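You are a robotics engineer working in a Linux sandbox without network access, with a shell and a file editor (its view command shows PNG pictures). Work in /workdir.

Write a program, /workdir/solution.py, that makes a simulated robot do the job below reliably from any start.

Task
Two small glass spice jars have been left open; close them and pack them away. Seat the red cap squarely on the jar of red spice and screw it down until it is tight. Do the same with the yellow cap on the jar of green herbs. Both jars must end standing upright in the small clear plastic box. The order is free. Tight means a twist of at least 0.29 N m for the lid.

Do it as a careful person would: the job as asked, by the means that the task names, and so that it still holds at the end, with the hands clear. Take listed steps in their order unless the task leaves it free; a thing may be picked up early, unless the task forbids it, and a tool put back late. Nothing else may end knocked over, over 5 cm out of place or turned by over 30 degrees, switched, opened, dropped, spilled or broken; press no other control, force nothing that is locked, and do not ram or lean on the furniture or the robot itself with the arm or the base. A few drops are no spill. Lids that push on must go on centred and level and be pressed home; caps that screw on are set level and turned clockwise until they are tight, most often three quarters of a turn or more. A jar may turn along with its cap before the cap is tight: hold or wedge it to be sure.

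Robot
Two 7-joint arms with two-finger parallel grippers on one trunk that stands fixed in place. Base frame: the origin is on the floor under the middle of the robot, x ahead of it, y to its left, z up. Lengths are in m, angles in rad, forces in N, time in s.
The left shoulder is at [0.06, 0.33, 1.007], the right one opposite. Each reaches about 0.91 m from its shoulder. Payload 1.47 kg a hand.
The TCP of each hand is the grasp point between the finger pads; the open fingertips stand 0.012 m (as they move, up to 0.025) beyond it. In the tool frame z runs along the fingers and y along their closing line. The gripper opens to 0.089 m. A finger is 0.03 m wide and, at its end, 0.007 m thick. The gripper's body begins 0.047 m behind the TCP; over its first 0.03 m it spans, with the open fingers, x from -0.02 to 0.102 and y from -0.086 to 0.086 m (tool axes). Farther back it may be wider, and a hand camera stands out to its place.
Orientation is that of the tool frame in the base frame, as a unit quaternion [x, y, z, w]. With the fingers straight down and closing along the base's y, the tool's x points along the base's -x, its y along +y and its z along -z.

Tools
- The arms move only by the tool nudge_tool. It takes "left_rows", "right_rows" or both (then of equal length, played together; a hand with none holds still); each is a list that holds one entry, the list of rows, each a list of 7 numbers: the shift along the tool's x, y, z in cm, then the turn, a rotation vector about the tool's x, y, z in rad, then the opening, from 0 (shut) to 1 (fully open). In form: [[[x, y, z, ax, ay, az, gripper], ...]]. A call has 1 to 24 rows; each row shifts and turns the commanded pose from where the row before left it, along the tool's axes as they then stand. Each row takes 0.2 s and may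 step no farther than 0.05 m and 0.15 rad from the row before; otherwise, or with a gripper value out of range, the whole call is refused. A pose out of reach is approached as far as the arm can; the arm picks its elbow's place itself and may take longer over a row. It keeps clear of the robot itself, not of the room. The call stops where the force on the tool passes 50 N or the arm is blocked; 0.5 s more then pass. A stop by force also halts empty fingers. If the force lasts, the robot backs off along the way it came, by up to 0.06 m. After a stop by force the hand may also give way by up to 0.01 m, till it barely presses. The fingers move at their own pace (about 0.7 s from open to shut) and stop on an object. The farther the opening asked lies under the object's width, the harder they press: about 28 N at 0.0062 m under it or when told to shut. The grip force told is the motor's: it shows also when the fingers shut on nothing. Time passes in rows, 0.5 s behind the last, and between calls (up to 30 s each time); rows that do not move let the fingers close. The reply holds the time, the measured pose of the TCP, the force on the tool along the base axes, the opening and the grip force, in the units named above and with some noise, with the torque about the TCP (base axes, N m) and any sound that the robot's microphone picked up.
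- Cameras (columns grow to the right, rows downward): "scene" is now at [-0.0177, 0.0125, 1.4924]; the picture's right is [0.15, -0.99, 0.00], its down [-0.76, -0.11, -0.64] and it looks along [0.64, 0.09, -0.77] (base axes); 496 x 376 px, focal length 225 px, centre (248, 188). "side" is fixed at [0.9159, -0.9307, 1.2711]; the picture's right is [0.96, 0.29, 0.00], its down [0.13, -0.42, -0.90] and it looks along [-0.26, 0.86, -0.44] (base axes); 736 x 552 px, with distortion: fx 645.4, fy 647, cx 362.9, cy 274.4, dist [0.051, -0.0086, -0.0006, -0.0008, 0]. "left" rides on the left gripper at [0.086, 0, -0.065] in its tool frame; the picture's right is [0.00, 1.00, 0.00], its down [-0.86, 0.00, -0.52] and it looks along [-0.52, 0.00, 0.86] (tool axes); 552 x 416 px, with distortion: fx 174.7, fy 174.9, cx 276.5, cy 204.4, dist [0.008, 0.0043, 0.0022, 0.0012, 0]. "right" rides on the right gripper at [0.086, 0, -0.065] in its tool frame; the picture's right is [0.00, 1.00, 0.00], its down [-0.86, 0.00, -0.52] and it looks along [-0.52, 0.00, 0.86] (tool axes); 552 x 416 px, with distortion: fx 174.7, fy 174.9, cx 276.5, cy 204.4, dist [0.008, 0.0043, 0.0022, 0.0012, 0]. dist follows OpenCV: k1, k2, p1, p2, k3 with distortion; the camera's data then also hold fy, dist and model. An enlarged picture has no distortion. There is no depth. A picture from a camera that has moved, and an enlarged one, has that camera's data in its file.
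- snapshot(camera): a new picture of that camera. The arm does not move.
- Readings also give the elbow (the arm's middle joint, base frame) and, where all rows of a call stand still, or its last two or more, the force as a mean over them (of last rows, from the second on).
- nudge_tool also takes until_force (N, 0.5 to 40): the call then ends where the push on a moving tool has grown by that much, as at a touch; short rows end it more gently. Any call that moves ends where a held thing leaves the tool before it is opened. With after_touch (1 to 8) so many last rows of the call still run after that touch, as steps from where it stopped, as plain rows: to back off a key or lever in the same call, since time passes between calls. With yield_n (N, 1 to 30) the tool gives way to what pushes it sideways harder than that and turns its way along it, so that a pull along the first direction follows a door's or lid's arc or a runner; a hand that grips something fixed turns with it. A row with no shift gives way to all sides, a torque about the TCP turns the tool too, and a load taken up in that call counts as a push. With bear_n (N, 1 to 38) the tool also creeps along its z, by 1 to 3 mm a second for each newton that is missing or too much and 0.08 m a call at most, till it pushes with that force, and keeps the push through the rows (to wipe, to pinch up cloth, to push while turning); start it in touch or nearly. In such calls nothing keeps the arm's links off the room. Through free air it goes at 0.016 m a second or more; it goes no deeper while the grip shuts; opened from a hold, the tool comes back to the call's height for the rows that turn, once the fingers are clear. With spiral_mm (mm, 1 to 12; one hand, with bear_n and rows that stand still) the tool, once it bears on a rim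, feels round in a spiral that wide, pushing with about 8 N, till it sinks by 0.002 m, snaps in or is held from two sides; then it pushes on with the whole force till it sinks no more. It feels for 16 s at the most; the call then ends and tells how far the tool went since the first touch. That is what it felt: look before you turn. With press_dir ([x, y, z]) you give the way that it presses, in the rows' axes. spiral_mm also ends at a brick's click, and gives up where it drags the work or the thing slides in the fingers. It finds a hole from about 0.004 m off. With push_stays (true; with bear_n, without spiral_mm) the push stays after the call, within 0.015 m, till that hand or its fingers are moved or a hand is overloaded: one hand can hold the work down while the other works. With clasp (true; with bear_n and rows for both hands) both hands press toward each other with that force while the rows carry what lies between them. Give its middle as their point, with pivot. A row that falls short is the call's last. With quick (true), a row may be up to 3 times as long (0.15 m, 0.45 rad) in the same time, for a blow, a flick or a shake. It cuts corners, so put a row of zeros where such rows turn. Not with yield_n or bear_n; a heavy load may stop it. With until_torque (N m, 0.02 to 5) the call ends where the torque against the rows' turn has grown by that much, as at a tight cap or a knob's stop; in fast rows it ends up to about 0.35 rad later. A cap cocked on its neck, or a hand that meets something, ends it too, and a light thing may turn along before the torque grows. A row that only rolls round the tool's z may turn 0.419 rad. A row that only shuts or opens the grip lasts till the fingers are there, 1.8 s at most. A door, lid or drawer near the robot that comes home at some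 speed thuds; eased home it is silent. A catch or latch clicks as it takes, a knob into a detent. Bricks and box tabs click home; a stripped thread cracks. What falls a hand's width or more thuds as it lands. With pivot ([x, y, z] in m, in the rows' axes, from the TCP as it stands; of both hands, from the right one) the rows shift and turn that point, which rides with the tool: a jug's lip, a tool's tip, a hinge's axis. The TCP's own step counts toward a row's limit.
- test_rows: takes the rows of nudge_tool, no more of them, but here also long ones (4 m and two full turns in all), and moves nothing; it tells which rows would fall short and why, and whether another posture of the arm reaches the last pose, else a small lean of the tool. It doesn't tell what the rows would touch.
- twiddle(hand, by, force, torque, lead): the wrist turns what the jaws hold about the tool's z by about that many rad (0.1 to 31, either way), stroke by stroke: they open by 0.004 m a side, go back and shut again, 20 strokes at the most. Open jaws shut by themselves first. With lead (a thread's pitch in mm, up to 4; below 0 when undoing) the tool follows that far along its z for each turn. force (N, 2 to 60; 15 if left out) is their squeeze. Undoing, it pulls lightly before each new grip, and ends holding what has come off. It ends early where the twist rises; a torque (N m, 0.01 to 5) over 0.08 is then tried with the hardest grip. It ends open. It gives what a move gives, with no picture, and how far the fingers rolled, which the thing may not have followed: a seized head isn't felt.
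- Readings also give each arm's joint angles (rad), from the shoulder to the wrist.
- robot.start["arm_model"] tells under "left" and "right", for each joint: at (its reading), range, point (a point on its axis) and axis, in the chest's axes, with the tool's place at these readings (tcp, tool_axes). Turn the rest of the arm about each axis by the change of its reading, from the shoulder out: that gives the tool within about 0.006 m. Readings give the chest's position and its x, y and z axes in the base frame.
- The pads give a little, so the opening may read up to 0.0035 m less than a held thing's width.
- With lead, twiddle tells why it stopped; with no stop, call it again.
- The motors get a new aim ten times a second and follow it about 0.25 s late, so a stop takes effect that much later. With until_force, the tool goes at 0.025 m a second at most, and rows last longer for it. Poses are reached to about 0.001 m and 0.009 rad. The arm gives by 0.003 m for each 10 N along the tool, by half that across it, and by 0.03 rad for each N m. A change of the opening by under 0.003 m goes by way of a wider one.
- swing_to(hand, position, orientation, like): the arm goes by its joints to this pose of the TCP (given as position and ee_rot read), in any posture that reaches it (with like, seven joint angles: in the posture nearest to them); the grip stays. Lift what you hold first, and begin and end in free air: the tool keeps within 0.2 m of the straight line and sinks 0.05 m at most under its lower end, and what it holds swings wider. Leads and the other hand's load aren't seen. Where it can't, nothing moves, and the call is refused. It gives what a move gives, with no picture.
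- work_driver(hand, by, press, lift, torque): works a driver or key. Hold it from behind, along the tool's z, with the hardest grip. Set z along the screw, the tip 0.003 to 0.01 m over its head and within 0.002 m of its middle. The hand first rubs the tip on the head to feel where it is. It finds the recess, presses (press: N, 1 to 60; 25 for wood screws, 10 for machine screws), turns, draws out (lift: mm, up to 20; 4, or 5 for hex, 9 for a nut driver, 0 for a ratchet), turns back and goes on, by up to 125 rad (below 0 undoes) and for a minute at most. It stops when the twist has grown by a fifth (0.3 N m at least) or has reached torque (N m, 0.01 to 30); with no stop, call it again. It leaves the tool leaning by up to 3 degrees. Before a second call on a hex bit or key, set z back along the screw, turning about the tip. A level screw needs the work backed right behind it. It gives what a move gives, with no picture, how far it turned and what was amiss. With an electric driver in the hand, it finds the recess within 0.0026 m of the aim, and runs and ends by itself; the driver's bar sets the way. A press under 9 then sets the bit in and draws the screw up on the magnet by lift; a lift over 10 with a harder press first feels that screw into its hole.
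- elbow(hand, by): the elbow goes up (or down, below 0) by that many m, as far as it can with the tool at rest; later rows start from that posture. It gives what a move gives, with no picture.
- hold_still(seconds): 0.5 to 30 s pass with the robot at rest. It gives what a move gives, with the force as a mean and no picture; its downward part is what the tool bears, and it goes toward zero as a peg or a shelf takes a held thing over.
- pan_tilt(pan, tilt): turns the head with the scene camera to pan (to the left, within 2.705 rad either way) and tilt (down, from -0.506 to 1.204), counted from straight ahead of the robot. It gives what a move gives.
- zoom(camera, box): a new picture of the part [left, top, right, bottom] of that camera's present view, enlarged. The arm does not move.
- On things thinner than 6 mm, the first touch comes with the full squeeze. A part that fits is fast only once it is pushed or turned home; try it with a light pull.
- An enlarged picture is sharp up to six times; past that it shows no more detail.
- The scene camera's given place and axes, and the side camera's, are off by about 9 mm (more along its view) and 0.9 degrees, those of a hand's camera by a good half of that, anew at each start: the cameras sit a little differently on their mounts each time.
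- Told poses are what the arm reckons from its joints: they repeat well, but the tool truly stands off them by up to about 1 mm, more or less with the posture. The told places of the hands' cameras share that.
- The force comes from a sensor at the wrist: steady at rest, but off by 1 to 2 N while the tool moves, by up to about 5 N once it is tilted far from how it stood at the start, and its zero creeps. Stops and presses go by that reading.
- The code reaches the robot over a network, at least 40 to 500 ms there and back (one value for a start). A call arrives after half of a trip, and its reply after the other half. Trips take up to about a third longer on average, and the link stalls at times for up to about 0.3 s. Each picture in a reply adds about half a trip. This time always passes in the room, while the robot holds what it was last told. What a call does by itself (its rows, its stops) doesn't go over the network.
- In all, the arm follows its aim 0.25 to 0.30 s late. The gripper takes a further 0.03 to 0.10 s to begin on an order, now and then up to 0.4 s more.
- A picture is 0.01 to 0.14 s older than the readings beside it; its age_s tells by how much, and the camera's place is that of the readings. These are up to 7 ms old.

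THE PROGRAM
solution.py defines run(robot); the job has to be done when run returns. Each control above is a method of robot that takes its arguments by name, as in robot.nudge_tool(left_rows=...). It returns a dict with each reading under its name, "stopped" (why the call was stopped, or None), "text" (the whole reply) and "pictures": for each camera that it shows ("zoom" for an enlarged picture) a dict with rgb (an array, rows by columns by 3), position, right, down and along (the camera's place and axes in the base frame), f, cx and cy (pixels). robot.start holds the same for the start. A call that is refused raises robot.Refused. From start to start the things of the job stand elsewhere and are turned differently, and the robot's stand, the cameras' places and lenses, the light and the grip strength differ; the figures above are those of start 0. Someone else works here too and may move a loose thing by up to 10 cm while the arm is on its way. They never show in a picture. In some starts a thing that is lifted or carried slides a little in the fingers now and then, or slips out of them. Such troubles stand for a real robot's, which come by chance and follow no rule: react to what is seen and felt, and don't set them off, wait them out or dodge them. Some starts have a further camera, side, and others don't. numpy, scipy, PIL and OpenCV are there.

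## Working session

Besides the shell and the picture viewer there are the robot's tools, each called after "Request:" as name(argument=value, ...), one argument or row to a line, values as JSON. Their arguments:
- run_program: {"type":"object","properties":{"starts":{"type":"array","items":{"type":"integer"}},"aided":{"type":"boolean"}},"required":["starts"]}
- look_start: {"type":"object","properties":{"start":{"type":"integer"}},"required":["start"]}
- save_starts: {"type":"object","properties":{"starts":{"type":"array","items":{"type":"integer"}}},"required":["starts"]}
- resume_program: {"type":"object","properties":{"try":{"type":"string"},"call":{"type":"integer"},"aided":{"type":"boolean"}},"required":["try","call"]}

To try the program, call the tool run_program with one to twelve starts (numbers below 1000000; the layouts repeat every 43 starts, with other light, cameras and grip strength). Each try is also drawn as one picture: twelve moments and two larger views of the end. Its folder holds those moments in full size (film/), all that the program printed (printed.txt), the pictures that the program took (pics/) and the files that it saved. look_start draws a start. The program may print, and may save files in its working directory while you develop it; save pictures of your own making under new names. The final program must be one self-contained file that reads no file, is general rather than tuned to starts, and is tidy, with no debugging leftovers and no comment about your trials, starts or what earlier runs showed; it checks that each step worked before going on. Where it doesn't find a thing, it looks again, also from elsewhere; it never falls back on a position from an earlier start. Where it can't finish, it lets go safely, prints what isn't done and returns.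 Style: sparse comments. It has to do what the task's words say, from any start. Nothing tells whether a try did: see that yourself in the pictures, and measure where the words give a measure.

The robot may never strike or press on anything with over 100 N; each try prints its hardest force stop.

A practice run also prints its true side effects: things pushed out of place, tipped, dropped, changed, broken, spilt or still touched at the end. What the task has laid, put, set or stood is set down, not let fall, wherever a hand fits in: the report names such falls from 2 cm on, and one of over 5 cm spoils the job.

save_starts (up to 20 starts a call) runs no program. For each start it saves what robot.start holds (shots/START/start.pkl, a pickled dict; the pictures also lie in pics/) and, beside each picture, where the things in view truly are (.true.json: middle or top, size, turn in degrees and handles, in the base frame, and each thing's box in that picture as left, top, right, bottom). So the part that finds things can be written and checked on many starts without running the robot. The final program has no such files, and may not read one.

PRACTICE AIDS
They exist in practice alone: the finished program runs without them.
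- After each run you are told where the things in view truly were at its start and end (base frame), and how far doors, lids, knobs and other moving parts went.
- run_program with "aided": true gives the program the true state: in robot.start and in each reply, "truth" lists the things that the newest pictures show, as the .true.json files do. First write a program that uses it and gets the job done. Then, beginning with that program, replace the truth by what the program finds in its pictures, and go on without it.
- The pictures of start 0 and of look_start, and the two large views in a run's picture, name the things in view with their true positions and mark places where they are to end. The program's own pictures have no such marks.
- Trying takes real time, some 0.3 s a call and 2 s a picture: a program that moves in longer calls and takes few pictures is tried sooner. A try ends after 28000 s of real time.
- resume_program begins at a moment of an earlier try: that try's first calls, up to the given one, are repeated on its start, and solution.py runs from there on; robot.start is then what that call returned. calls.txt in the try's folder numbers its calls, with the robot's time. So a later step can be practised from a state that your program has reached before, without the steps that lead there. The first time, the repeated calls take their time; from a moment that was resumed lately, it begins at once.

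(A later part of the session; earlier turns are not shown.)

Request:
run_program(
  starts=[0,33,39,25,20,3,8,10],
  aided=true,
)

```text
start 0: the program ran to its end; ended at 612 s after 261 calls; force stops 0; side effects: none; picture: runs/023_start0/film.png
truly, at the start (base frame, m): paprika jar middle [0.527, 0.078, 0.81], turned -32.0 degrees; oregano jar middle [0.521, 0.211, 0.81], turned -173.0 degrees; food box top [0.917, -0.346, 0.764], turned -30.0 degrees; lid middle [0.431, 0.12, 0.769], turned -45.0 degrees; serving plate middle [0.619, 0.371, 0.772], turned -45.0 degrees; lid middle [0.643, -0.106, 0.769], turned -45.0 degrees
truly, at the end (base frame, m): paprika jar middle [0.941, -0.359, 0.814], turned -46.0 degrees; oregano jar middle [0.885, -0.325, 0.814], turned -128.0 degrees; food box top [0.917, -0.346, 0.764], turned -30.0 degrees; serving plate middle [0.619, 0.371, 0.772], turned -45.0 degrees
truly, parts that move: less heat key slides from 0 (shut) to 2 (open) mm: -0 at the start, -0 to -0 on the way, -0 at the end; left table drawer slides from 0 (shut) to 320 (open) mm: 0 at the start, 0 to 0 on the way, 0 at the end; dial turns from 0 (shut) to 355 (open) degrees: 0 at the start, 0 to 0 on the way, 0 at the end; more heat key slides from 0 (shut) to 2 (open) mm: -0 at the start, -0 to -0 on the way, -0 at the end; hob power key slides from 0 (shut) to 2 (open) mm: -0 at the start, -0 to -0 on the way, -0 at the end

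start 33: the program ran to its end; ended at 581 s after 269 calls; force stops 0; side effects: none; picture: runs/023_start33/film.png
truly, at the start (base frame, m): paprika jar middle [0.733, -0.092, 0.81], turned 68.0 degrees; oregano jar middle [0.513, 0.059, 0.81], turned 26.0 degrees; food box top [0.943, -0.278, 0.764], turned -15.0 degrees; lid middle [0.431, 0.12, 0.769], turned -45.0 degrees; lid middle [0.644, -0.106, 0.769], turned -45.0 degrees
truly, at the end (base frame, m): paprika jar middle [0.907, -0.269, 0.814], turned 64.0 degrees; oregano jar middle [0.965, -0.284, 0.814], turned -52.0 degrees; food box top [0.943, -0.278, 0.764], turned -15.0 degrees; serving plate middle [0.619, 0.371, 0.772], turned -45.0 degrees
truly, parts that move: less heat key slides from 0 (shut) to 2 (open) mm: -0 at the start, -0 to -0 on the way, -0 at the end; left table drawer slides from 0 (shut) to 320 (open) mm: 0 at the start, 0 to 0 on the way, 0 at the end; dial turns from 0 (shut) to 355 (open) degrees: 0 at the start, 0 to 0 on the way, 0 at the end; more heat key slides from 0 (shut) to 2 (open) mm: -0 at the start, -0 to -0 on the way, -0 at the end; hob power key slides from 0 (shut) to 2 (open) mm: -0 at the start, -0 to -0 on the way, -0 at the end

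start 39: the program ran to its end; ended at 696 s after 296 calls; force stops 0; side effects: none; picture: runs/023_start39/film.png
truly, at the start (base frame, m): paprika jar middle [0.622, -0.083, 0.81], turned 145.0 degrees; oregano jar middle [0.552, -0.108, 0.81], turned 38.0 degrees; food box top [0.905, -0.363, 0.764], turned 98.0 degrees; lid middle [0.467, 0.085, 0.769], turned -45.0 degrees; serving plate middle [0.654, 0.336, 0.772], turned -45.0 degrees; left table drawer middle [0.671, 0.035, 0.661], slid to 0.0 (shut 0.0, open 0.32); lid middle [0.679, -0.141, 0.769], turned -45.0 degrees
truly, at the end (base frame, m): paprika jar middle [0.901, -0.326, 0.814], turned 114.0 degrees; oregano jar middle [0.908, -0.38, 0.814], turned 8.0 degrees; food box top [0.905, -0.363, 0.764], turned 98.0 degrees
truly, parts that move: left table drawer slides from 0 (shut) to 320 (open) mm: 0 at the start, 0 to 0 on the way, 0 at the end; less heat key slides from 0 (shut) to 2 (open) mm: -0 at the start, -0 to -0 on the way, -0 at the end; dial turns from 0 (shut) to 355 (open) degrees: 0 at the start, 0 to 0 on the way, 0 at the end; more heat key slides from 0 (shut) to 2 (open) mm: -0 at the start, -0 to -0 on the way, -0 at the end; hob power key slides from 0 (shut) to 2 (open) mm: -0 at the start, -0 to -0 on the way, -0 at the end
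Looking again: the jar of spice is not where it was.
Looking again: the box is not where it was.

start 25: the program ran to its end; ended at 672 s after 311 calls; force stops 0; side effects: none; picture: runs/023_start25/film.png
truly, at the start (base frame, m): paprika jar middle [0.355, -0.055, 0.81], turned 102.0 degrees; oregano jar middle [0.339, 0.169, 0.81], turned -113.0 degrees; food box top [0.296, -0.359, 0.764], turned 70.0 degrees; less heat key middle [0.515, -0.3, 0.822], slid to -0.0 (shut 0.0, open 0.002); more heat key middle [0.514, -0.41, 0.822], slid to -0.0 (shut 0.0, open 0.002); baby potato middle [0.639, -0.343, 0.839], turned -130.0 degrees; baby potato middle [0.644, -0.377, 0.837], turned -100.0 degrees; baby potato middle [0.626, -0.425, 0.841], turned -80.0 degrees; baby potato middle [0.672, -0.356, 0.842], turned -20.0 degrees; baby potato middle [0.675, -0.321, 0.838], turned 20.0 degrees; hob power key middle [0.513, -0.493, 0.822], slid to -0.0 (shut 0.0, open 0.002); baby potato middle [0.657, -0.408, 0.839], turned -90.0 degrees; two-handled pan middle [0.698, -0.397, 0.862], turned -107.0 degrees; baby potato middle [0.651, -0.449, 0.838], turned -130.0 degrees; baby potato middle [0.707, -0.318, 0.838], turned 10.0 degrees; baby potato middle [0.712, -0.351, 0.84], turned -55.0 degrees
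truly, at the end (base frame, m): paprika jar middle [0.306, -0.34, 0.814], turned 125.0 degrees; oregano jar middle [0.282, -0.392, 0.814], turned -114.0 degrees; food box top [0.296, -0.359, 0.764], turned 70.0 degrees; lid middle [0.282, -0.392, 0.859], turned -1.0 degrees; lid middle [0.306, -0.34, 0.859], turned -111.0 degrees; food box middle [0.296, -0.359, 0.79], turned 70.0 degrees; more heat key middle [0.514, -0.41, 0.822], slid to -0.0 (shut 0.0, open 0.002); hob power key middle [0.513, -0.493, 0.822], slid to -0.0 (shut 0.0, open 0.002); less heat key middle [0.515, -0.3, 0.822], slid to -0.0 (shut 0.0, open 0.002); baby potato middle [0.644, -0.377, 0.837], turned -100.0 degrees; baby potato middle [0.651, -0.449, 0.838], turned -130.0 degrees; baby potato middle [0.657, -0.408, 0.839], turned -90.0 degrees; baby potato middle [0.672, -0.356, 0.842], turned -20.0 degrees; serving plate middle [0.6, 0.325, 0.772], turned -90.0 degrees
truly, parts that move: less heat key slides from 0 (shut) to 2 (open) mm: -0 at the start, -0 to -0 on the way, -0 at the end; more heat key slides from 0 (shut) to 2 (open) mm: -0 at the start, -0 to -0 on the way, -0 at the end; hob power key slides from 0 (shut) to 2 (open) mm: -0 at the start, -0 to -0 on the way, -0 at the end; left table drawer slides from 0 (shut) to 320 (open) mm: 0 at the start, 0 to 0 on the way, 0 at the end; dial turns from 0 (shut) to 355 (open) degrees: 0 at the start, 0 to 0 on the way, 0 at the end
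Looking again: the jar of spice has slid in the right hand.

start 20: the program ran to its end; ended at 547 s after 275 calls; force stops 0; side effects: none; picture: runs/023_start20/film.png
truly, at the start (base frame, m): paprika jar middle [0.286, -0.371, 0.81], turned 77.0 degrees; oregano jar middle [0.28, -0.3, 0.81], turned -27.0 degrees; food box top [0.369, -0.779, 0.764], turned 93.0 degrees; lid middle [0.33, -0.48, 0.769], turned -90.0 degrees; lid middle [0.34, -0.17, 0.769], turned -90.0 degrees; serving plate middle [0.65, -0.125, 0.772], turned -90.0 degrees; food box middle [0.369, -0.779, 0.79], turned 93.0 degrees; less heat key middle [0.565, -0.75, 0.822], slid to -0.0 (shut 0.0, open 0.002); glass pan lid middle [0.645, -0.44, 0.796], turned -60.0 degrees; left table drawer middle [0.449, -0.35, 0.661], slid to 0.0 (shut 0.0, open 0.32)
truly, at the end (base frame, m): paprika jar middle [0.372, -0.805, 0.814], turned 78.0 degrees; oregano jar middle [0.368, -0.741, 0.814], turned -90.0 degrees; food box top [0.369, -0.779, 0.764], turned 93.0 degrees; lid middle [0.368, -0.741, 0.859], turned -123.0 degrees; lid middle [0.372, -0.805, 0.859], turned -4.0 degrees; glass pan lid middle [0.645, -0.44, 0.796], turned -60.0 degrees
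truly, parts that move: less heat key slides from 0 (shut) to 2 (open) mm: -0 at the start, -0 to -0 on the way, -0 at the end; left table drawer slides from 0 (shut) to 320 (open) mm: 0 at the start, 0 to 0 on the way, 0 at the end; more heat key slides from 0 (shut) to 2 (open) mm: -0 at the start, -0 to -0 on the way, -0 at the end; hob power key slides from 0 (shut) to 2 (open) mm: -0 at the start, -0 to -0 on the way, -0 at the end; dial turns from 0 (shut) to 355 (open) degrees: 0 at the start, 0 to 0 on the way, 0 at the end

start 3: the program ran to its end; ended at 502 s after 254 calls; force stops 0; side effects: none; picture: runs/023_start3/film.png
truly, at the start (base frame, m): paprika jar middle [0.666, -0.029, 0.81], turned -1.0 degrees; oregano jar middle [0.625, 0.051, 0.81], turned 140.0 degrees; food box top [0.763, -0.207, 0.764], turned 59.0 degrees; lid middle [0.396, 0.156, 0.769], turned -45.0 degrees; lid middle [0.608, -0.07, 0.769], turned -45.0 degrees; serving plate middle [0.583, 0.407, 0.772], turned -45.0 degrees; food box middle [0.763, -0.207, 0.79], turned 59.0 degrees; left table drawer middle [0.6, 0.106, 0.661], slid to 0.0 (shut 0.0, open 0.32)
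truly, at the end (base frame, m): paprika jar middle [0.744, -0.241, 0.814], turned -2.0 degrees; oregano jar middle [0.774, -0.184, 0.814], turned 135.0 degrees; food box top [0.763, -0.207, 0.764], turned 59.0 degrees; serving plate middle [0.583, 0.407, 0.772], turned -45.0 degrees
truly, parts that move: left table drawer slides from 0 (shut) to 320 (open) mm: 0 at the start, 0 to 0 on the way, 0 at the end; less heat key slides from 0 (shut) to 2 (open) mm: -0 at the start, -0 to -0 on the way, -0 at the end; more heat key slides from 0 (shut) to 2 (open) mm: -0 at the start, -0 to -0 on the way, -0 at the end; dial turns from 0 (shut) to 355 (open) degrees: 0 at the start, 0 to 0 on the way, 0 at the end; hob power key slides from 0 (shut) to 2 (open) mm: -0 at the start, -0 to -0 on the way, -0 at the end

start 8: the program ran to its end; ended at 496 s after 247 calls; force stops 0; side effects: none; picture: runs/023_start8/film.png
truly, at the start (base frame, m): paprika jar middle [0.571, -0.09, 0.81], turned -168.0 degrees; oregano jar middle [0.506, -0.034, 0.81], turned -4.0 degrees; food box top [0.796, -0.295, 0.764], turned 126.0 degrees; lid middle [0.431, 0.12, 0.769], turned -45.0 degrees; lid middle [0.644, -0.106, 0.769], turned -45.0 degrees
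truly, at the end (base frame, m): paprika jar middle [0.773, -0.263, 0.814], turned 164.0 degrees; oregano jar middle [0.81, -0.316, 0.814], turned 29.0 degrees; food box top [0.796, -0.295, 0.764], turned 126.0 degrees; serving plate middle [0.619, 0.371, 0.772], turned -45.0 degrees
truly, parts that move: less heat key slides from 0 (shut) to 2 (open) mm: -0 at the start, -0 to -0 on the way, -0 at the end; left table drawer slides from 0 (shut) to 320 (open) mm: 0 at the start, 0 to 0 on the way, 0 at the end; dial turns from 0 (shut) to 355 (open) degrees: 0 at the start, 0 to 0 on the way, 0 at the end; more heat key slides from 0 (shut) to 2 (open) mm: -0 at the start, -0 to -0 on the way, -0 at the end; hob power key slides from 0 (shut) to 2 (open) mm: -0 at the start, -0 to -0 on the way, -0 at the end

start 10: the program ran to its end; ended at 830 s after 344 calls; force stops 0; side effects: none; picture: runs/023_start10/film.png
truly, at the start (base frame, m): paprika jar middle [0.612, 0.105, 0.81], turned 61.0 degrees; oregano jar middle [0.508, 0.1, 0.81], turned -98.0 degrees; food box top [0.809, -0.24, 0.764], turned -136.0 degrees; lid middle [0.467, 0.156, 0.769], turned -45.0 degrees; serving plate middle [0.654, 0.407, 0.772], turned -45.0 degrees; lid middle [0.679, -0.071, 0.769], turned -45.0 degrees; left table drawer middle [0.671, 0.105, 0.661], slid to 0.0 (shut 0.0, open 0.32)
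truly, at the end (base frame, m): paprika jar middle [0.829, -0.221, 0.814], turned 45.0 degrees; oregano jar middle [0.782, -0.268, 0.814], turned -113.0 degrees; food box top [0.809, -0.24, 0.764], turned -136.0 degrees
truly, parts that move: left table drawer slides from 0 (shut) to 320 (open) mm: 0 at the start, 0 to 0 on the way, 0 at the end; less heat key slides from 0 (shut) to 2 (open) mm: -0 at the start, -0 to -0 on the way, -0 at the end; dial turns from 0 (shut) to 355 (open) degrees: 0 at the start, 0 to 0 on the way, 0 at the end; more heat key slides from 0 (shut) to 2 (open) mm: -0 at the start, -0 to -0 on the way, -0 at the end; hob power key slides from 0 (shut) to 2 (open) mm: -0 at the start, -0 to -0 on the way, -0 at the end
Looking again: the jar of spice has slid in the right hand.
Looking again: the left hand did not get there: stopped in row 11 (left hand): the held thing left the tool; the commanded pose is now the measured one.
```

```bash
cd /workdir && cat src/a_kin.py src/b_arm.py
```

```text
import cv2
import numpy as np
from scipy import ndimage, optimize, spatial
from scipy.spatial.transform import Rotation

UP = np.array([0.0, 0.0, 1.0])
DOWN = np.pi / 2
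COMPASS = np.arange(12) * np.pi / 6
OPEN = 0.089
CAMERA = np.array([0.086, 0.0, -0.065])
GAZE = np.array([-0.24, 0.0, 0.97])

USUAL_TABLE = 0.76
JAR_R, JAR_H, MOUTH_R, CLOSED_H = 0.0215, 0.100, 0.0152, 0.104
CAP_R, CAP_H = 0.0195, 0.018
BOX_RIM, BOX_FLOOR, BOX_H, BOX_BASE = np.array([0.081, 0.045]), np.array([0.065, 0.029]), 0.061, 0.004


def first_of(option):
    return option[0]


def unit(v):
    return v / np.linalg.norm(v, axis=-1, keepdims=True)


def turn(vector):
    return Rotation.from_rotvec(vector).as_matrix()


def turn_of(matrix):
    return Rotation.from_matrix(matrix).as_rotvec()


def heading(angle):
    return np.array([np.cos(angle), np.sin(angle), 0.0])


def bearing(v):
    return np.arctan2(v[1], v[0])


def wrap(angle):
    return (angle + np.pi) % (2 * np.pi) - np.pi


def facing(azimuth, pitch):
    """Tool axes with the fingers pointing along azimuth, pitched down, closing level."""
    z = np.cos(pitch) * heading(azimuth) - np.sin(pitch) * UP
    y = heading(azimuth - np.pi / 2)
    return np.column_stack([np.cross(y, z), y, z])


def line(a, b, n, radius):
    return [[*p, radius] for p in np.linspace(a, b, n)]


def fingertip(width):
    """How far the fingertips stand beyond the TCP."""
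    return 0.025 - 0.013 * (width / OPEN) ** 3


def hand_balls(width):
    """Balls (x, y, z, radius) that cover the hand, in the tool frame."""
    w, tip = width / 2, fingertip(width)
    balls = line([0.045, 0, -0.108], [0.075, 0, -0.084], 3, 0.008) + [[0.088, 0, -0.070, 0.019]]
    balls += line([0, 0, -0.16], [0, 0, -0.25], 4, 0.044)
    balls += line([-0.041, 0, -0.098], [-0.041, 0, -0.114], 2, 0.019)
    balls += line([0, -0.033, -0.066], [0, 0.033, -0.066], 5, 0.023)
    balls += line([0, -0.026, -0.095], [0, 0.026, -0.095], 3, 0.031)
    balls += line([0, -0.014, -0.125], [0, 0.014, -0.125], 2, 0.038)
    for s in (-1, 1):
        balls += line([0, s * (w + 0.014), tip - 0.045], [0, s * (0.047 + 0.68 * w), tip - 0.078], 3, 0.012)
        for x in (-0.011, 0, 0.011):
            balls += line([x, s * (w + 0.004), tip - 0.004], [x, s * (w + 0.008), tip - 0.036], 5, 0.005)
    return np.array(balls)


class Chain:
    """Kinematics of one arm; every method takes a stack of postures."""

    def __init__(self, start, side):
        model = start["arm_model"][side]
        axes, origin = np.array(start["chest axes"]).T, np.array(start["chest position"])
        self.zero = np.array(model["at"])
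        self.low, self.high = np.array(model["range"]).T
        self.points = np.array(model["point"]) @ axes.T + origin
        self.axes = unit(np.array(model["axis"]) @ axes.T)
        self.tcp = axes @ model["tcp"] + origin
        self.tool = Rotation.from_matrix(axes @ np.array(model["tool_axes"]).T).as_matrix()
        self.shoulder = self.points[0]
        self.skew = np.array([np.cross(np.eye(3), a) for a in self.axes])
        p, a = self.points, self.axes
        crook = p[4] + a[4] * ((p[3] - p[4]) @ a[4]) * 0.75
        top = p[6] + a[6] * ((p[5] - p[6]) @ a[6])
        self.links = [
            (0, line(p[0] - 0.25 * UP, p[0], 5, 0.07) + line(p[1] - 0.06 * a[1], p[1] + 0.06 * a[1], 2, 0.065)),
            (2, line(0.7 * p[0] + 0.3 * p[2], p[2], 4, 0.06) + line(p[3] - 0.06 * a[3], p[3] + 0.06 * a[3], 3, 0.055)),
            (4, line(p[3], crook, 3, 0.06)[1:] + line(crook, p[4], 5, 0.055)[1:]
             + line(p[5] - 0.05 * a[5], p[5] + 0.05 * a[5], 2, 0.045)),
            (5, line(p[5], top, 3, 0.045)[1:] + [[*(p[5] + p[6]) / 2, 0.04]]),
        ]

    def frames(self, q):
        d = np.atleast_2d(q) - self.zero
        R, t, out = np.broadcast_to(np.eye(3), (len(d), 3, 3)), np.zeros((len(d), 3)), []
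        for j, K in enumerate(self.skew):
            step = np.eye(3) + np.sin(d[:, j, None, None]) * K + (1 - np.cos(d[:, j, None, None])) * (K @ K)
            at = R @ self.points[j] + t
            R = R @ step
            t = at - R @ self.points[j]
            out.append((R, t))
        return out

    def pose(self, q):
        R, t = self.frames(q)[-1]
        return R @ self.tcp + t, R @ self.tool

    def solve(self, q, p, R, rounds=12):
        """Nearest postures that reach the poses, and whether they do."""
        q = np.array(np.atleast_2d(q), float)
        for k in range(rounds + 1):
            frames = self.frames(q)
            tcp = frames[-1][0] @ self.tcp + frames[-1][1]
            error = np.hstack([p - tcp, 0.3 * turn_of(R @ (frames[-1][0] @ self.tool).swapaxes(1, 2))])
            size = np.linalg.norm(error, axis=1)
            if k == rounds or size.max() < 2e-4:
                break
            J = np.empty((len(q), 6, 7))
            for j, (F, t) in enumerate(frames):
                axis = F @ self.axes[j]
                J[:, :3, j] = np.cross(axis, tcp - F @ self.points[j] - t)
                J[:, 3:, j] = 0.3 * axis
            damping = (1e-5 + 0.05 * size ** 2)[:, None, None] * np.eye(6)
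            dq = (J.swapaxes(1, 2) @ np.linalg.solve(J @ J.swapaxes(1, 2) + damping, error[..., None]))[..., 0]
            dq *= np.minimum(1, 0.6 / (np.abs(dq).max(1, keepdims=True) + 1e-9))
            q = np.clip(q + dq, self.low, self.high)
        return q, size < 1e-3

    def slack(self, q):
        return np.minimum(q - self.low, self.high - q).min(-1)

    def stretch(self, q):
        R, t = self.frames(q)[4]
        return np.linalg.norm(R @ self.points[5] + t - self.shoulder, axis=1)

    def balls(self, q, hand):
        """Centres and radii of the balls that cover the arm, followed by those of the hand."""
        frames = self.frames(q)
        hand = np.column_stack([hand[:, :3] @ self.tool.T + self.tcp, hand[:, 3]])
        parts = [(j, np.array(b)) for j, b in self.links] + [(6, hand)]
        centres = [b[:, :3] @ frames[j][0].swapaxes(1, 2) + frames[j][1][:, None] for j, b in parts]
        return np.concatenate(centres, 1), np.concatenate([b[:, 3] for _, b in parts])


class Failed(Exception):
    """A step did not work out."""


class Blocked(Failed):
    """There is no way to do a step; nothing was moved."""


class Link:
    """Calls the robot and keeps its newest readings."""

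    def __init__(self, robot):
        self.robot, self.last = robot, dict(robot.start)

    def call(self, name, **arguments):
        try:
            reply = getattr(self.robot, name)(**arguments)
        except self.robot.Refused as why:
            raise Failed(f"{name} was refused: {why}")
        self.last.update(reply)
        return reply


class Load:
    """A thing in a hand, with its pose in the tool frame."""

    def __init__(self, thing, tool, pose):
        (p, R), (q, Q) = tool, pose
        self.thing, self.p, self.R, self.trail = thing, (q - p) @ R, R.T @ Q, []

    def pose(self, p, R):
        return p + R @ self.p, R @ self.R

    def tool(self, foot, axes):
        """The tool's pose that brings the thing to this one."""
        R = axes @ self.R.T
        return foot - R @ self.p, R

    def refit(self, arm, views):
        """Follow the thing if it has slid in the fingers."""
        p, R = arm.here

        def poses(X):
            return p + X @ R.T, np.tile(R @ self.R, (len(X), 1, 1))

        x = settle(self.thing.parts, views, poses, self.p, [0.008, 0.003, 0.008], glare=0.7)
        if likeness(self.thing.parts, views, *poses(x[None])) < 0.6 * self.thing.least:
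            raise Failed(f"the {self.thing.name} does not sit in the {arm.side} hand as it was taken")
        self.p = np.where(np.abs(x - self.p) > [0.004, 0, 0.002], x, self.p)

    def bottom(self, p, R):
        balls = self.balls()
        return (p[2] + balls[:, :3] @ R[2] - balls[:, 3]).min()

    def balls(self):
        balls = self.thing.balls()
        return np.column_stack([balls[:, :3] @ self.R.T + self.p, balls[:, 3]])


class Arm(Chain):
    def __init__(self, link, side):
        super().__init__(link.robot.start, side)
        self.link, self.side = link, side
        self.opening = self.width
        self.mount, self.cast = np.zeros(6), None
        self.load = self.other = None

    def reading(self, name):
        return np.array(self.link.last[f"{self.side}_{name}"], float)

    p = property(lambda self: self.reading("position"))
    R = property(lambda self: Rotation.from_quat(self.reading("ee_rot")).as_matrix())
    q = property(lambda self: self.reading("joint angles"))
    width = property(lambda self: float(self.reading("gripper_width")))
    here = property(lambda self: (self.p, self.R))

    def hand(self):
        return np.vstack([hand_balls(self.width)] + ([self.load.balls()] if self.load else []))

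    def shape(self, q=None, hand=None):
        centres, radii = self.balls(self.q if q is None else q, self.hand() if hand is None else hand)
        return centres[0], radii

    def follow(self, poses, **options):
        """Run one row for each pose; tell why they were stopped, if so."""
        rows = [[*(100 * (q - p) @ R).tolist(), *turn_of(R.T @ Q).tolist(), min(self.opening / OPEN, 1.0)]
                for (p, R), (q, Q) in zip([self.here] + poses, poses)]
        options = {name: value for name, value in options.items() if value is not None}
        size = int(np.ceil(len(rows) / np.ceil(len(rows) / 24)))
        for k in range(0, len(rows), size):
            stopped = self.link.call("nudge_tool", **{f"{self.side}_rows": [rows[k:k + size]]}, **options)["stopped"]
            if stopped:
                return stopped
        return None

    def towards(self, p, R=None, step=0.02, **options):
        start, axes = self.here
        angle = np.zeros(3) if R is None else turn_of(axes.T @ R)
        n = int(max(np.linalg.norm(p - start) / step, np.linalg.norm(angle) / 0.12)) + 1
        return self.follow([(start + t * (p - start), axes @ turn(t * angle)) for t in np.arange(1, n + 1) / n], **options)

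    def move(self, p, R=None, step=0.02, **options):
        for tolerance in (0.003, 0.006):
            stopped = self.towards(p, R, step, **options)
            if stopped:
                break
            if np.linalg.norm(self.p - p) < tolerance:
                return
        raise Failed(f"the {self.side} hand did not get there: {stopped or 'out of reach'}")

    def lower(self, depth, force=3.0):
        """Go down until something is touched; tell whether it was."""
        return bool(self.towards(self.p - depth * UP, step=0.002, until_force=force))

    def grip(self, opening):
        self.opening = opening
        self.follow([self.here])

    def holds(self):
        return self.opening == 0 and self.width > 0.03

    def shut_on(self, thing):
        self.grip(0.0)
        if not 0.034 < self.width < 0.046:
            raise Failed(f"the grip on the {thing.name} reads {self.width:.3f} m")

    def swing(self, q):
        """Go to the posture by the joints; tell whether the arm got there."""
        p, R = self.pose(q)
        try:
            reply = self.link.call("swing_to", hand=self.side, position=p[0].tolist(),
                                   orientation=Rotation.from_matrix(R[0]).as_quat().tolist(), like=q.tolist())
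        except Failed:
            return False
        if reply["stopped"]:
            raise Failed(f"the {self.side} arm was stopped: {reply['stopped']}")
        return np.abs(self.q - q).max() < 0.3

    def twist(self):
        """The clockwise torque that the hand exerts about the vertical, at rest."""
        self.link.call("hold_still", seconds=0.5)
        return self.reading("ft_torque")[2]
```

```bash
cd /workdir && for s in 0 33 39 25 20 3 8 10; do echo "== $s"; grep -E "screw|seat|PRINT|cpu|FALSE|REFUSED|POSTURE|strayed|text" runs/023_start$s/log.txt | cut -c1-210; done
```

```text
== 0
[ 152 #65 s16]    text nudge_tool ['the right tool went since the first touch: [-0.0039, -0.0024, -0.0113]']
[ 152 #65 s16] seat z 88.1 force [ 0.3 -1.4  0.8] err [-1.6 -1.6 -0.5] tilt 0/0 
[ 216 #103 s16] screw turned 4.64 z 87.9 86:0.00 18:0.04 86:0.00 18:0.04 86:0.01 18:0.04 86:0.00 40:-0.18 36:0.25 32:0.29 29:0.32 28:0.34 26:0.37 25:0.39 
[ 438 #186 s32]    text nudge_tool ['the left tool went since the first touch: [-0.001, -0.0008, -0.0112]']
[ 438 #186 s32] seat z 88.0 force [0.2 0.8 0.7] err [ 1.  -0.6 -0.5] tilt 0/0 
[ 496 #218 s32] screw turned 4.53 z 85.4 135:0.00 66:0.05 135:0.01 66:0.05 135:0.01 66:0.05 135:0.02 94:-0.18 89:0.28 86:0.34 84:0.38 83:0.41 
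[ 612 #261 s40] cpu 105 MB 412 {'swing_to': [65, 299, 182], 'snapshot': [41, 87, 0], 'nudge_tool': [129, 944, 395], 'hold_still': [26, 91, 34]}
== 33
[ 138 #65 s16] seat z 88.4 force [-0.2  0.   0.2] err [-2.4 -2.7 -0.3] tilt 0/0 
[ 197 #102 s16] screw turned 4.58 z 87.5 72:0.00 4:0.00 72:0.00 4:0.03 72:0.00 4:0.00 72:0.00 28:-0.19 24:0.25 20:0.29 17:0.33 16:0.36 15:0.39 
[ 413 #183 s32]    text nudge_tool ['the right tool went since the first touch: [0.0028, 0.0014, -0.0113]']
[ 413 #183 s32] seat z 87.2 force [-0.5 -1.1  0.6] err [-0.3  0.3 -0.3] tilt 0/0 
[ 479 #227 s32] screw turned 4.79 z 85.6 53:0.00 -16:0.03 52:0.01 -16:0.05 53:0.00 -16:0.03 53:0.01 9:-0.10 4:0.22 -1:0.26 -5:0.30 -7:0.33 -9:0.35 -10:0.37 -12:0.38 -13:0.36 -14:0.38 -16:0.39 
[ 581 #269 s40] cpu 111 MB 417 {'swing_to': [65, 268, 168], 'snapshot': [41, 82, 0], 'nudge_tool': [132, 878, 375], 'hold_still': [31, 105, 38]}
== 39
[ 158 #66 s16]    text nudge_tool ['the right tool went since the first touch: [-0.005, -0.0011, -0.0114]']
[ 158 #66 s16] seat z 88.3 force [ 1.2 -0.8  0.4] err [-3.  -0.8 -0.9] tilt 0/0 
[ 217 #99 s16] screw turned 4.53 z 88.5 61:0.00 -7:0.04 61:0.00 -7:0.04 61:0.00 -7:0.04 61:0.00 17:-0.20 13:0.27 10:0.33 8:0.35 7:0.40 
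[ 312 #139 s23] confirm jar of spice FALSE 0.29 [-1.7 -0.6 -0.9] tilt 0/0 
[ 312 #139 s23] PRINT Looking again: the jar of spice is not where it was.
[ 328 #147 s25] find jar of spice FALSE 0.38 [-1.7 -0.6 -0.9] tilt 0/0 
[ 411 #181 s33]    text nudge_tool ['the right tool went since the first touch: [-0.0017, 0.0009, -0.0115]']
[ 411 #181 s33] seat z 88.2 force [0.1 0.2 1. ] err [-0.8  0.4 -0.9] tilt 0/0 
[ 477 #219 s33] screw turned 4.65 z 87.6 -25:-0.01 -94:0.02 -25:-0.01 -94:0.03 -25:0.00 -94:0.01 -25:-0.01 -69:-0.17 -74:0.22 -79:0.27 -81:0.32 -83:0.35 -84:0.36 -86:0.38 
[ 558 #244 s37] confirm box FALSE 0.40 [-1.8 -0.4] yaw 0.0 
[ 558 #244 s37] PRINT Looking again: the box is not where it was.
[ 634 #267 s40] POSTURE right [1.05, 1.4, -2.09, 1.47, 0.65, 1.65, 0.51] [1.24, 0.71, -1.53, 1.5, -0.14, 1.48, 1.05]
[ 680 #288 s45] POSTURE right [1.05, 1.27, -1.92, 1.65, 0.49, 1.3, 1.02] [1.15, 1.0, -1.77, 1.68, 0.16, 1.21, 1.24]
[ 696 #296 s47] cpu 114 MB 463 {'swing_to': [91, 414, 255], 'snapshot': [48, 112, 0], 'nudge_tool': [131, 944, 405], 'hold_still': [26, 95, 35]}
== 25
[ 259 #111 s22] seat z 88.7 force [ 0.  -0.8  0. ] err [-0.4  0.1 -0.1] tilt 0/0 
[ 315 #147 s22] screw turned 4.65 z 86.5 2:0.01 -67:0.05 2:0.01 -67:0.04 2:0.00 -67:0.03 2:0.00 -41:-0.06 -47:0.22 -51:0.28 -54:0.33 -56:0.35 -57:0.35 -58:0.38 
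[ 328 #155 s22] POSTURE left [-1.5, 1.39, 2.52, 1.91, -0.92, 2.34, 2.34] [-1.88, 1.11, 2.4, 1.97, -0.74, 2.02, 2.06]
[ 369 #172 s25] PRINT Looking again: the jar of spice has slid in the right hand.
[ 511 #239 s39] seat z 88.7 force [-0.5  0.9  0.4] err [ 0.2 -0.8 -0.1] tilt 0/0 
[ 559 #269 s39] screw turned 4.53 z 87.0 141:0.01 73:-0.02 141:0.01 72:0.04 141:0.01 72:0.01 141:0.02 99:-0.12 94:0.20 89:0.37 87:0.41 
[ 672 #311 s46] cpu 260 MB 555 {'swing_to': [90, 394, 210], 'snapshot': [47, 79, 0], 'nudge_tool': [149, 969, 434], 'hold_still': [25, 94, 28]}
== 20
[ 169 #83 s18]    text nudge_tool ['the right tool went since the first touch: [0.0016, 0.0035, -0.0114]']
[ 169 #83 s18] seat z 88.3 force [-0.4 -0.1  0.1] err [ 1.   2.1 -0.5] tilt 0/0 
[ 222 #119 s18] screw turned 4.65 z 86.3 -64:-0.01 -132:0.03 -64:-0.01 -132:0.04 -64:-0.01 -132:0.01 -64:-0.01 -109:-0.18 -114:0.23 -117:0.27 -120:0.32 -122:0.33 -123:0.36 -124:0.38 
[ 405 #201 s34] seat z 89.7 force [-0.1  0.2 -0.3] err [ 0.9 -0.9 -0.5] tilt 0/0 
[ 455 #233 s34] screw turned 4.53 z 85.2 -10:-0.01 -79:0.03 -10:-0.01 -79:0.03 -10:-0.01 -79:0.03 -10:-0.01 -53:-0.21 -58:0.26 -61:0.33 -62:0.35 -64:0.37 
[ 547 #275 s42] cpu 97 MB 468 {'swing_to': [69, 279, 157], 'snapshot': [43, 85, 0], 'nudge_tool': [137, 865, 361], 'hold_still': [26, 73, 29]}
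== 3
[ 124 #66 s16]    text nudge_tool ['the left tool went since the first touch: [0.0011, 0.0009, -0.0114]']
[ 124 #66 s16] seat z 88.4 force [-1.1 -0.1  0.6] err [-0.3  0.1 -0.4] tilt 0/0 
[ 177 #101 s16] screw turned 4.53 z 87.5 34:0.00 -35:0.03 34:-0.01 -35:0.03 34:-0.01 -35:0.00 34:-0.01 -7:-0.21 -12:0.27 -15:0.32 -16:0.35 -18:0.37 
[ 358 #177 s32] seat z 88.6 force [0.8 0.4 0.1] err [-0.7  0.  -0.4] tilt 0/0 
[ 412 #214 s32] screw turned 4.63 z 87.7 61:0.00 -8:0.03 61:-0.01 -8:0.03 61:0.00 -8:0.03 60:0.00 17:-0.11 12:0.22 8:0.25 4:0.32 2:0.36 1:0.38 
[ 502 #254 s40] cpu 89 MB 417 {'swing_to': [60, 255, 142], 'snapshot': [41, 75, 0], 'nudge_tool': [128, 806, 333], 'hold_still': [25, 72, 27]}
== 8
[ 132 #64 s16]    text nudge_tool ['the left tool went since the first touch: [-0.0019, 0.0008, -0.0112]']
[ 132 #64 s16] seat z 82.7 force [0.7 0.5 1.1] err [-2.   0.4 -1.1] tilt 0/0 
[ 186 #100 s16] screw turned 4.55 z 88.1 22:-0.01 -46:0.03 22:-0.01 -47:0.03 23:-0.01 -46:0.03 22:-0.01 -21:-0.21 -25:0.28 -28:0.33 -29:0.36 -31:0.36 -32:0.40 
[ 206 #111 s17] POSTURE right [-1.56, 1.35, 2.5, 1.92, -0.9, 2.29, 0.73] [-1.87, 1.12, 2.4, 1.96, -0.74, 2.03, 0.51]
[ 284 #135 s22] POSTURE right [-1.39, 1.46, 2.58, 1.89, -0.96, 2.44, 1.38] [-1.88, 1.11, 2.4, 1.97, -0.74, 2.02, 1.02]
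[ 288 #137 s22] POSTURE right [-1.45, 1.42, 2.55, 1.9, -0.94, 2.39, -0.76] [-1.82, 1.16, 2.41, 1.96, -0.77, 2.07, -1.03]
[ 291 #139 s22] POSTURE right [-1.56, 1.35, 2.5, 1.92, -0.9, 2.29, 0.73] [-1.9, 1.09, 2.39, 1.97, -0.73, 2.01, 0.48]
[ 348 #167 s29]    text nudge_tool ['the right tool went since the first touch: [-0.0005, -0.0004, -0.0114]']
[ 348 #167 s29] seat z 84.1 force [ 0.7 -0.3  0.1] err [-0.4  0.7 -1.1] tilt 0/0 
[ 405 #206 s29] screw turned 4.66 z 84.7 64:-0.01 -4:0.03 64:-0.01 -5:0.04 64:-0.01 -4:0.03 64:-0.01 20:-0.17 16:0.22 11:0.27 8:0.33 7:0.33 6:0.36 4:0.33 3:0.37 
[ 496 #247 s37] cpu 112 MB 411 {'swing_to': [64, 275, 153], 'snapshot': [38, 68, 0], 'nudge_tool': [117, 765, 312], 'hold_still': [28, 81, 30]}
== 10
[ 216 #86 s19] seat z 89.4 force [-0.6  0.5 -0.5] err [ 0.8 -1.  -0.3] tilt 0/0 
[ 286 #125 s19] screw turned 4.89 z 88.2 130:-0.01 61:0.03 130:0.00 61:0.00 130:-0.01 61:0.02 130:-0.01 72:-0.18 67:0.22 63:0.27 61:0.29 130:-0.01 129:-0.33 124:0.38 
[ 349 #147 s22] PRINT Looking again: the jar of spice has slid in the right hand.
[ 564 #228 s38]    text nudge_tool ['stopped in row 11 (left hand): the held thing left the tool; the commanded pose is now the measured one']
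[ 564 #228 s38] PRINT Looking again: the left hand did not get there: stopped in row 11 (left hand): the held thing left the tool; the commanded pose is now the measured one.
[ 663 #271 s47]    text nudge_tool ['the left tool went since the first touch: [-0.0011, -0.0025, -0.0112]']
[ 663 #271 s47] seat z 89.1 force [0.7 0.  0.6] err [ 0.1 -2.2 -0.3] tilt 0/0 
[ 723 #303 s47] screw turned 4.53 z 85.1 135:-0.02 67:0.04 136:-0.01 67:0.02 135:-0.01 66:0.03 135:-0.01 94:-0.18 90:0.25 86:0.31 84:0.36 83:0.38 
[ 830 #344 s55] cpu 160 MB 453 {'swing_to': [94, 419, 263], 'snapshot': [56, 113, 0], 'nudge_tool': [168, 1151, 531], 'hold_still': [26, 107, 36]}
```

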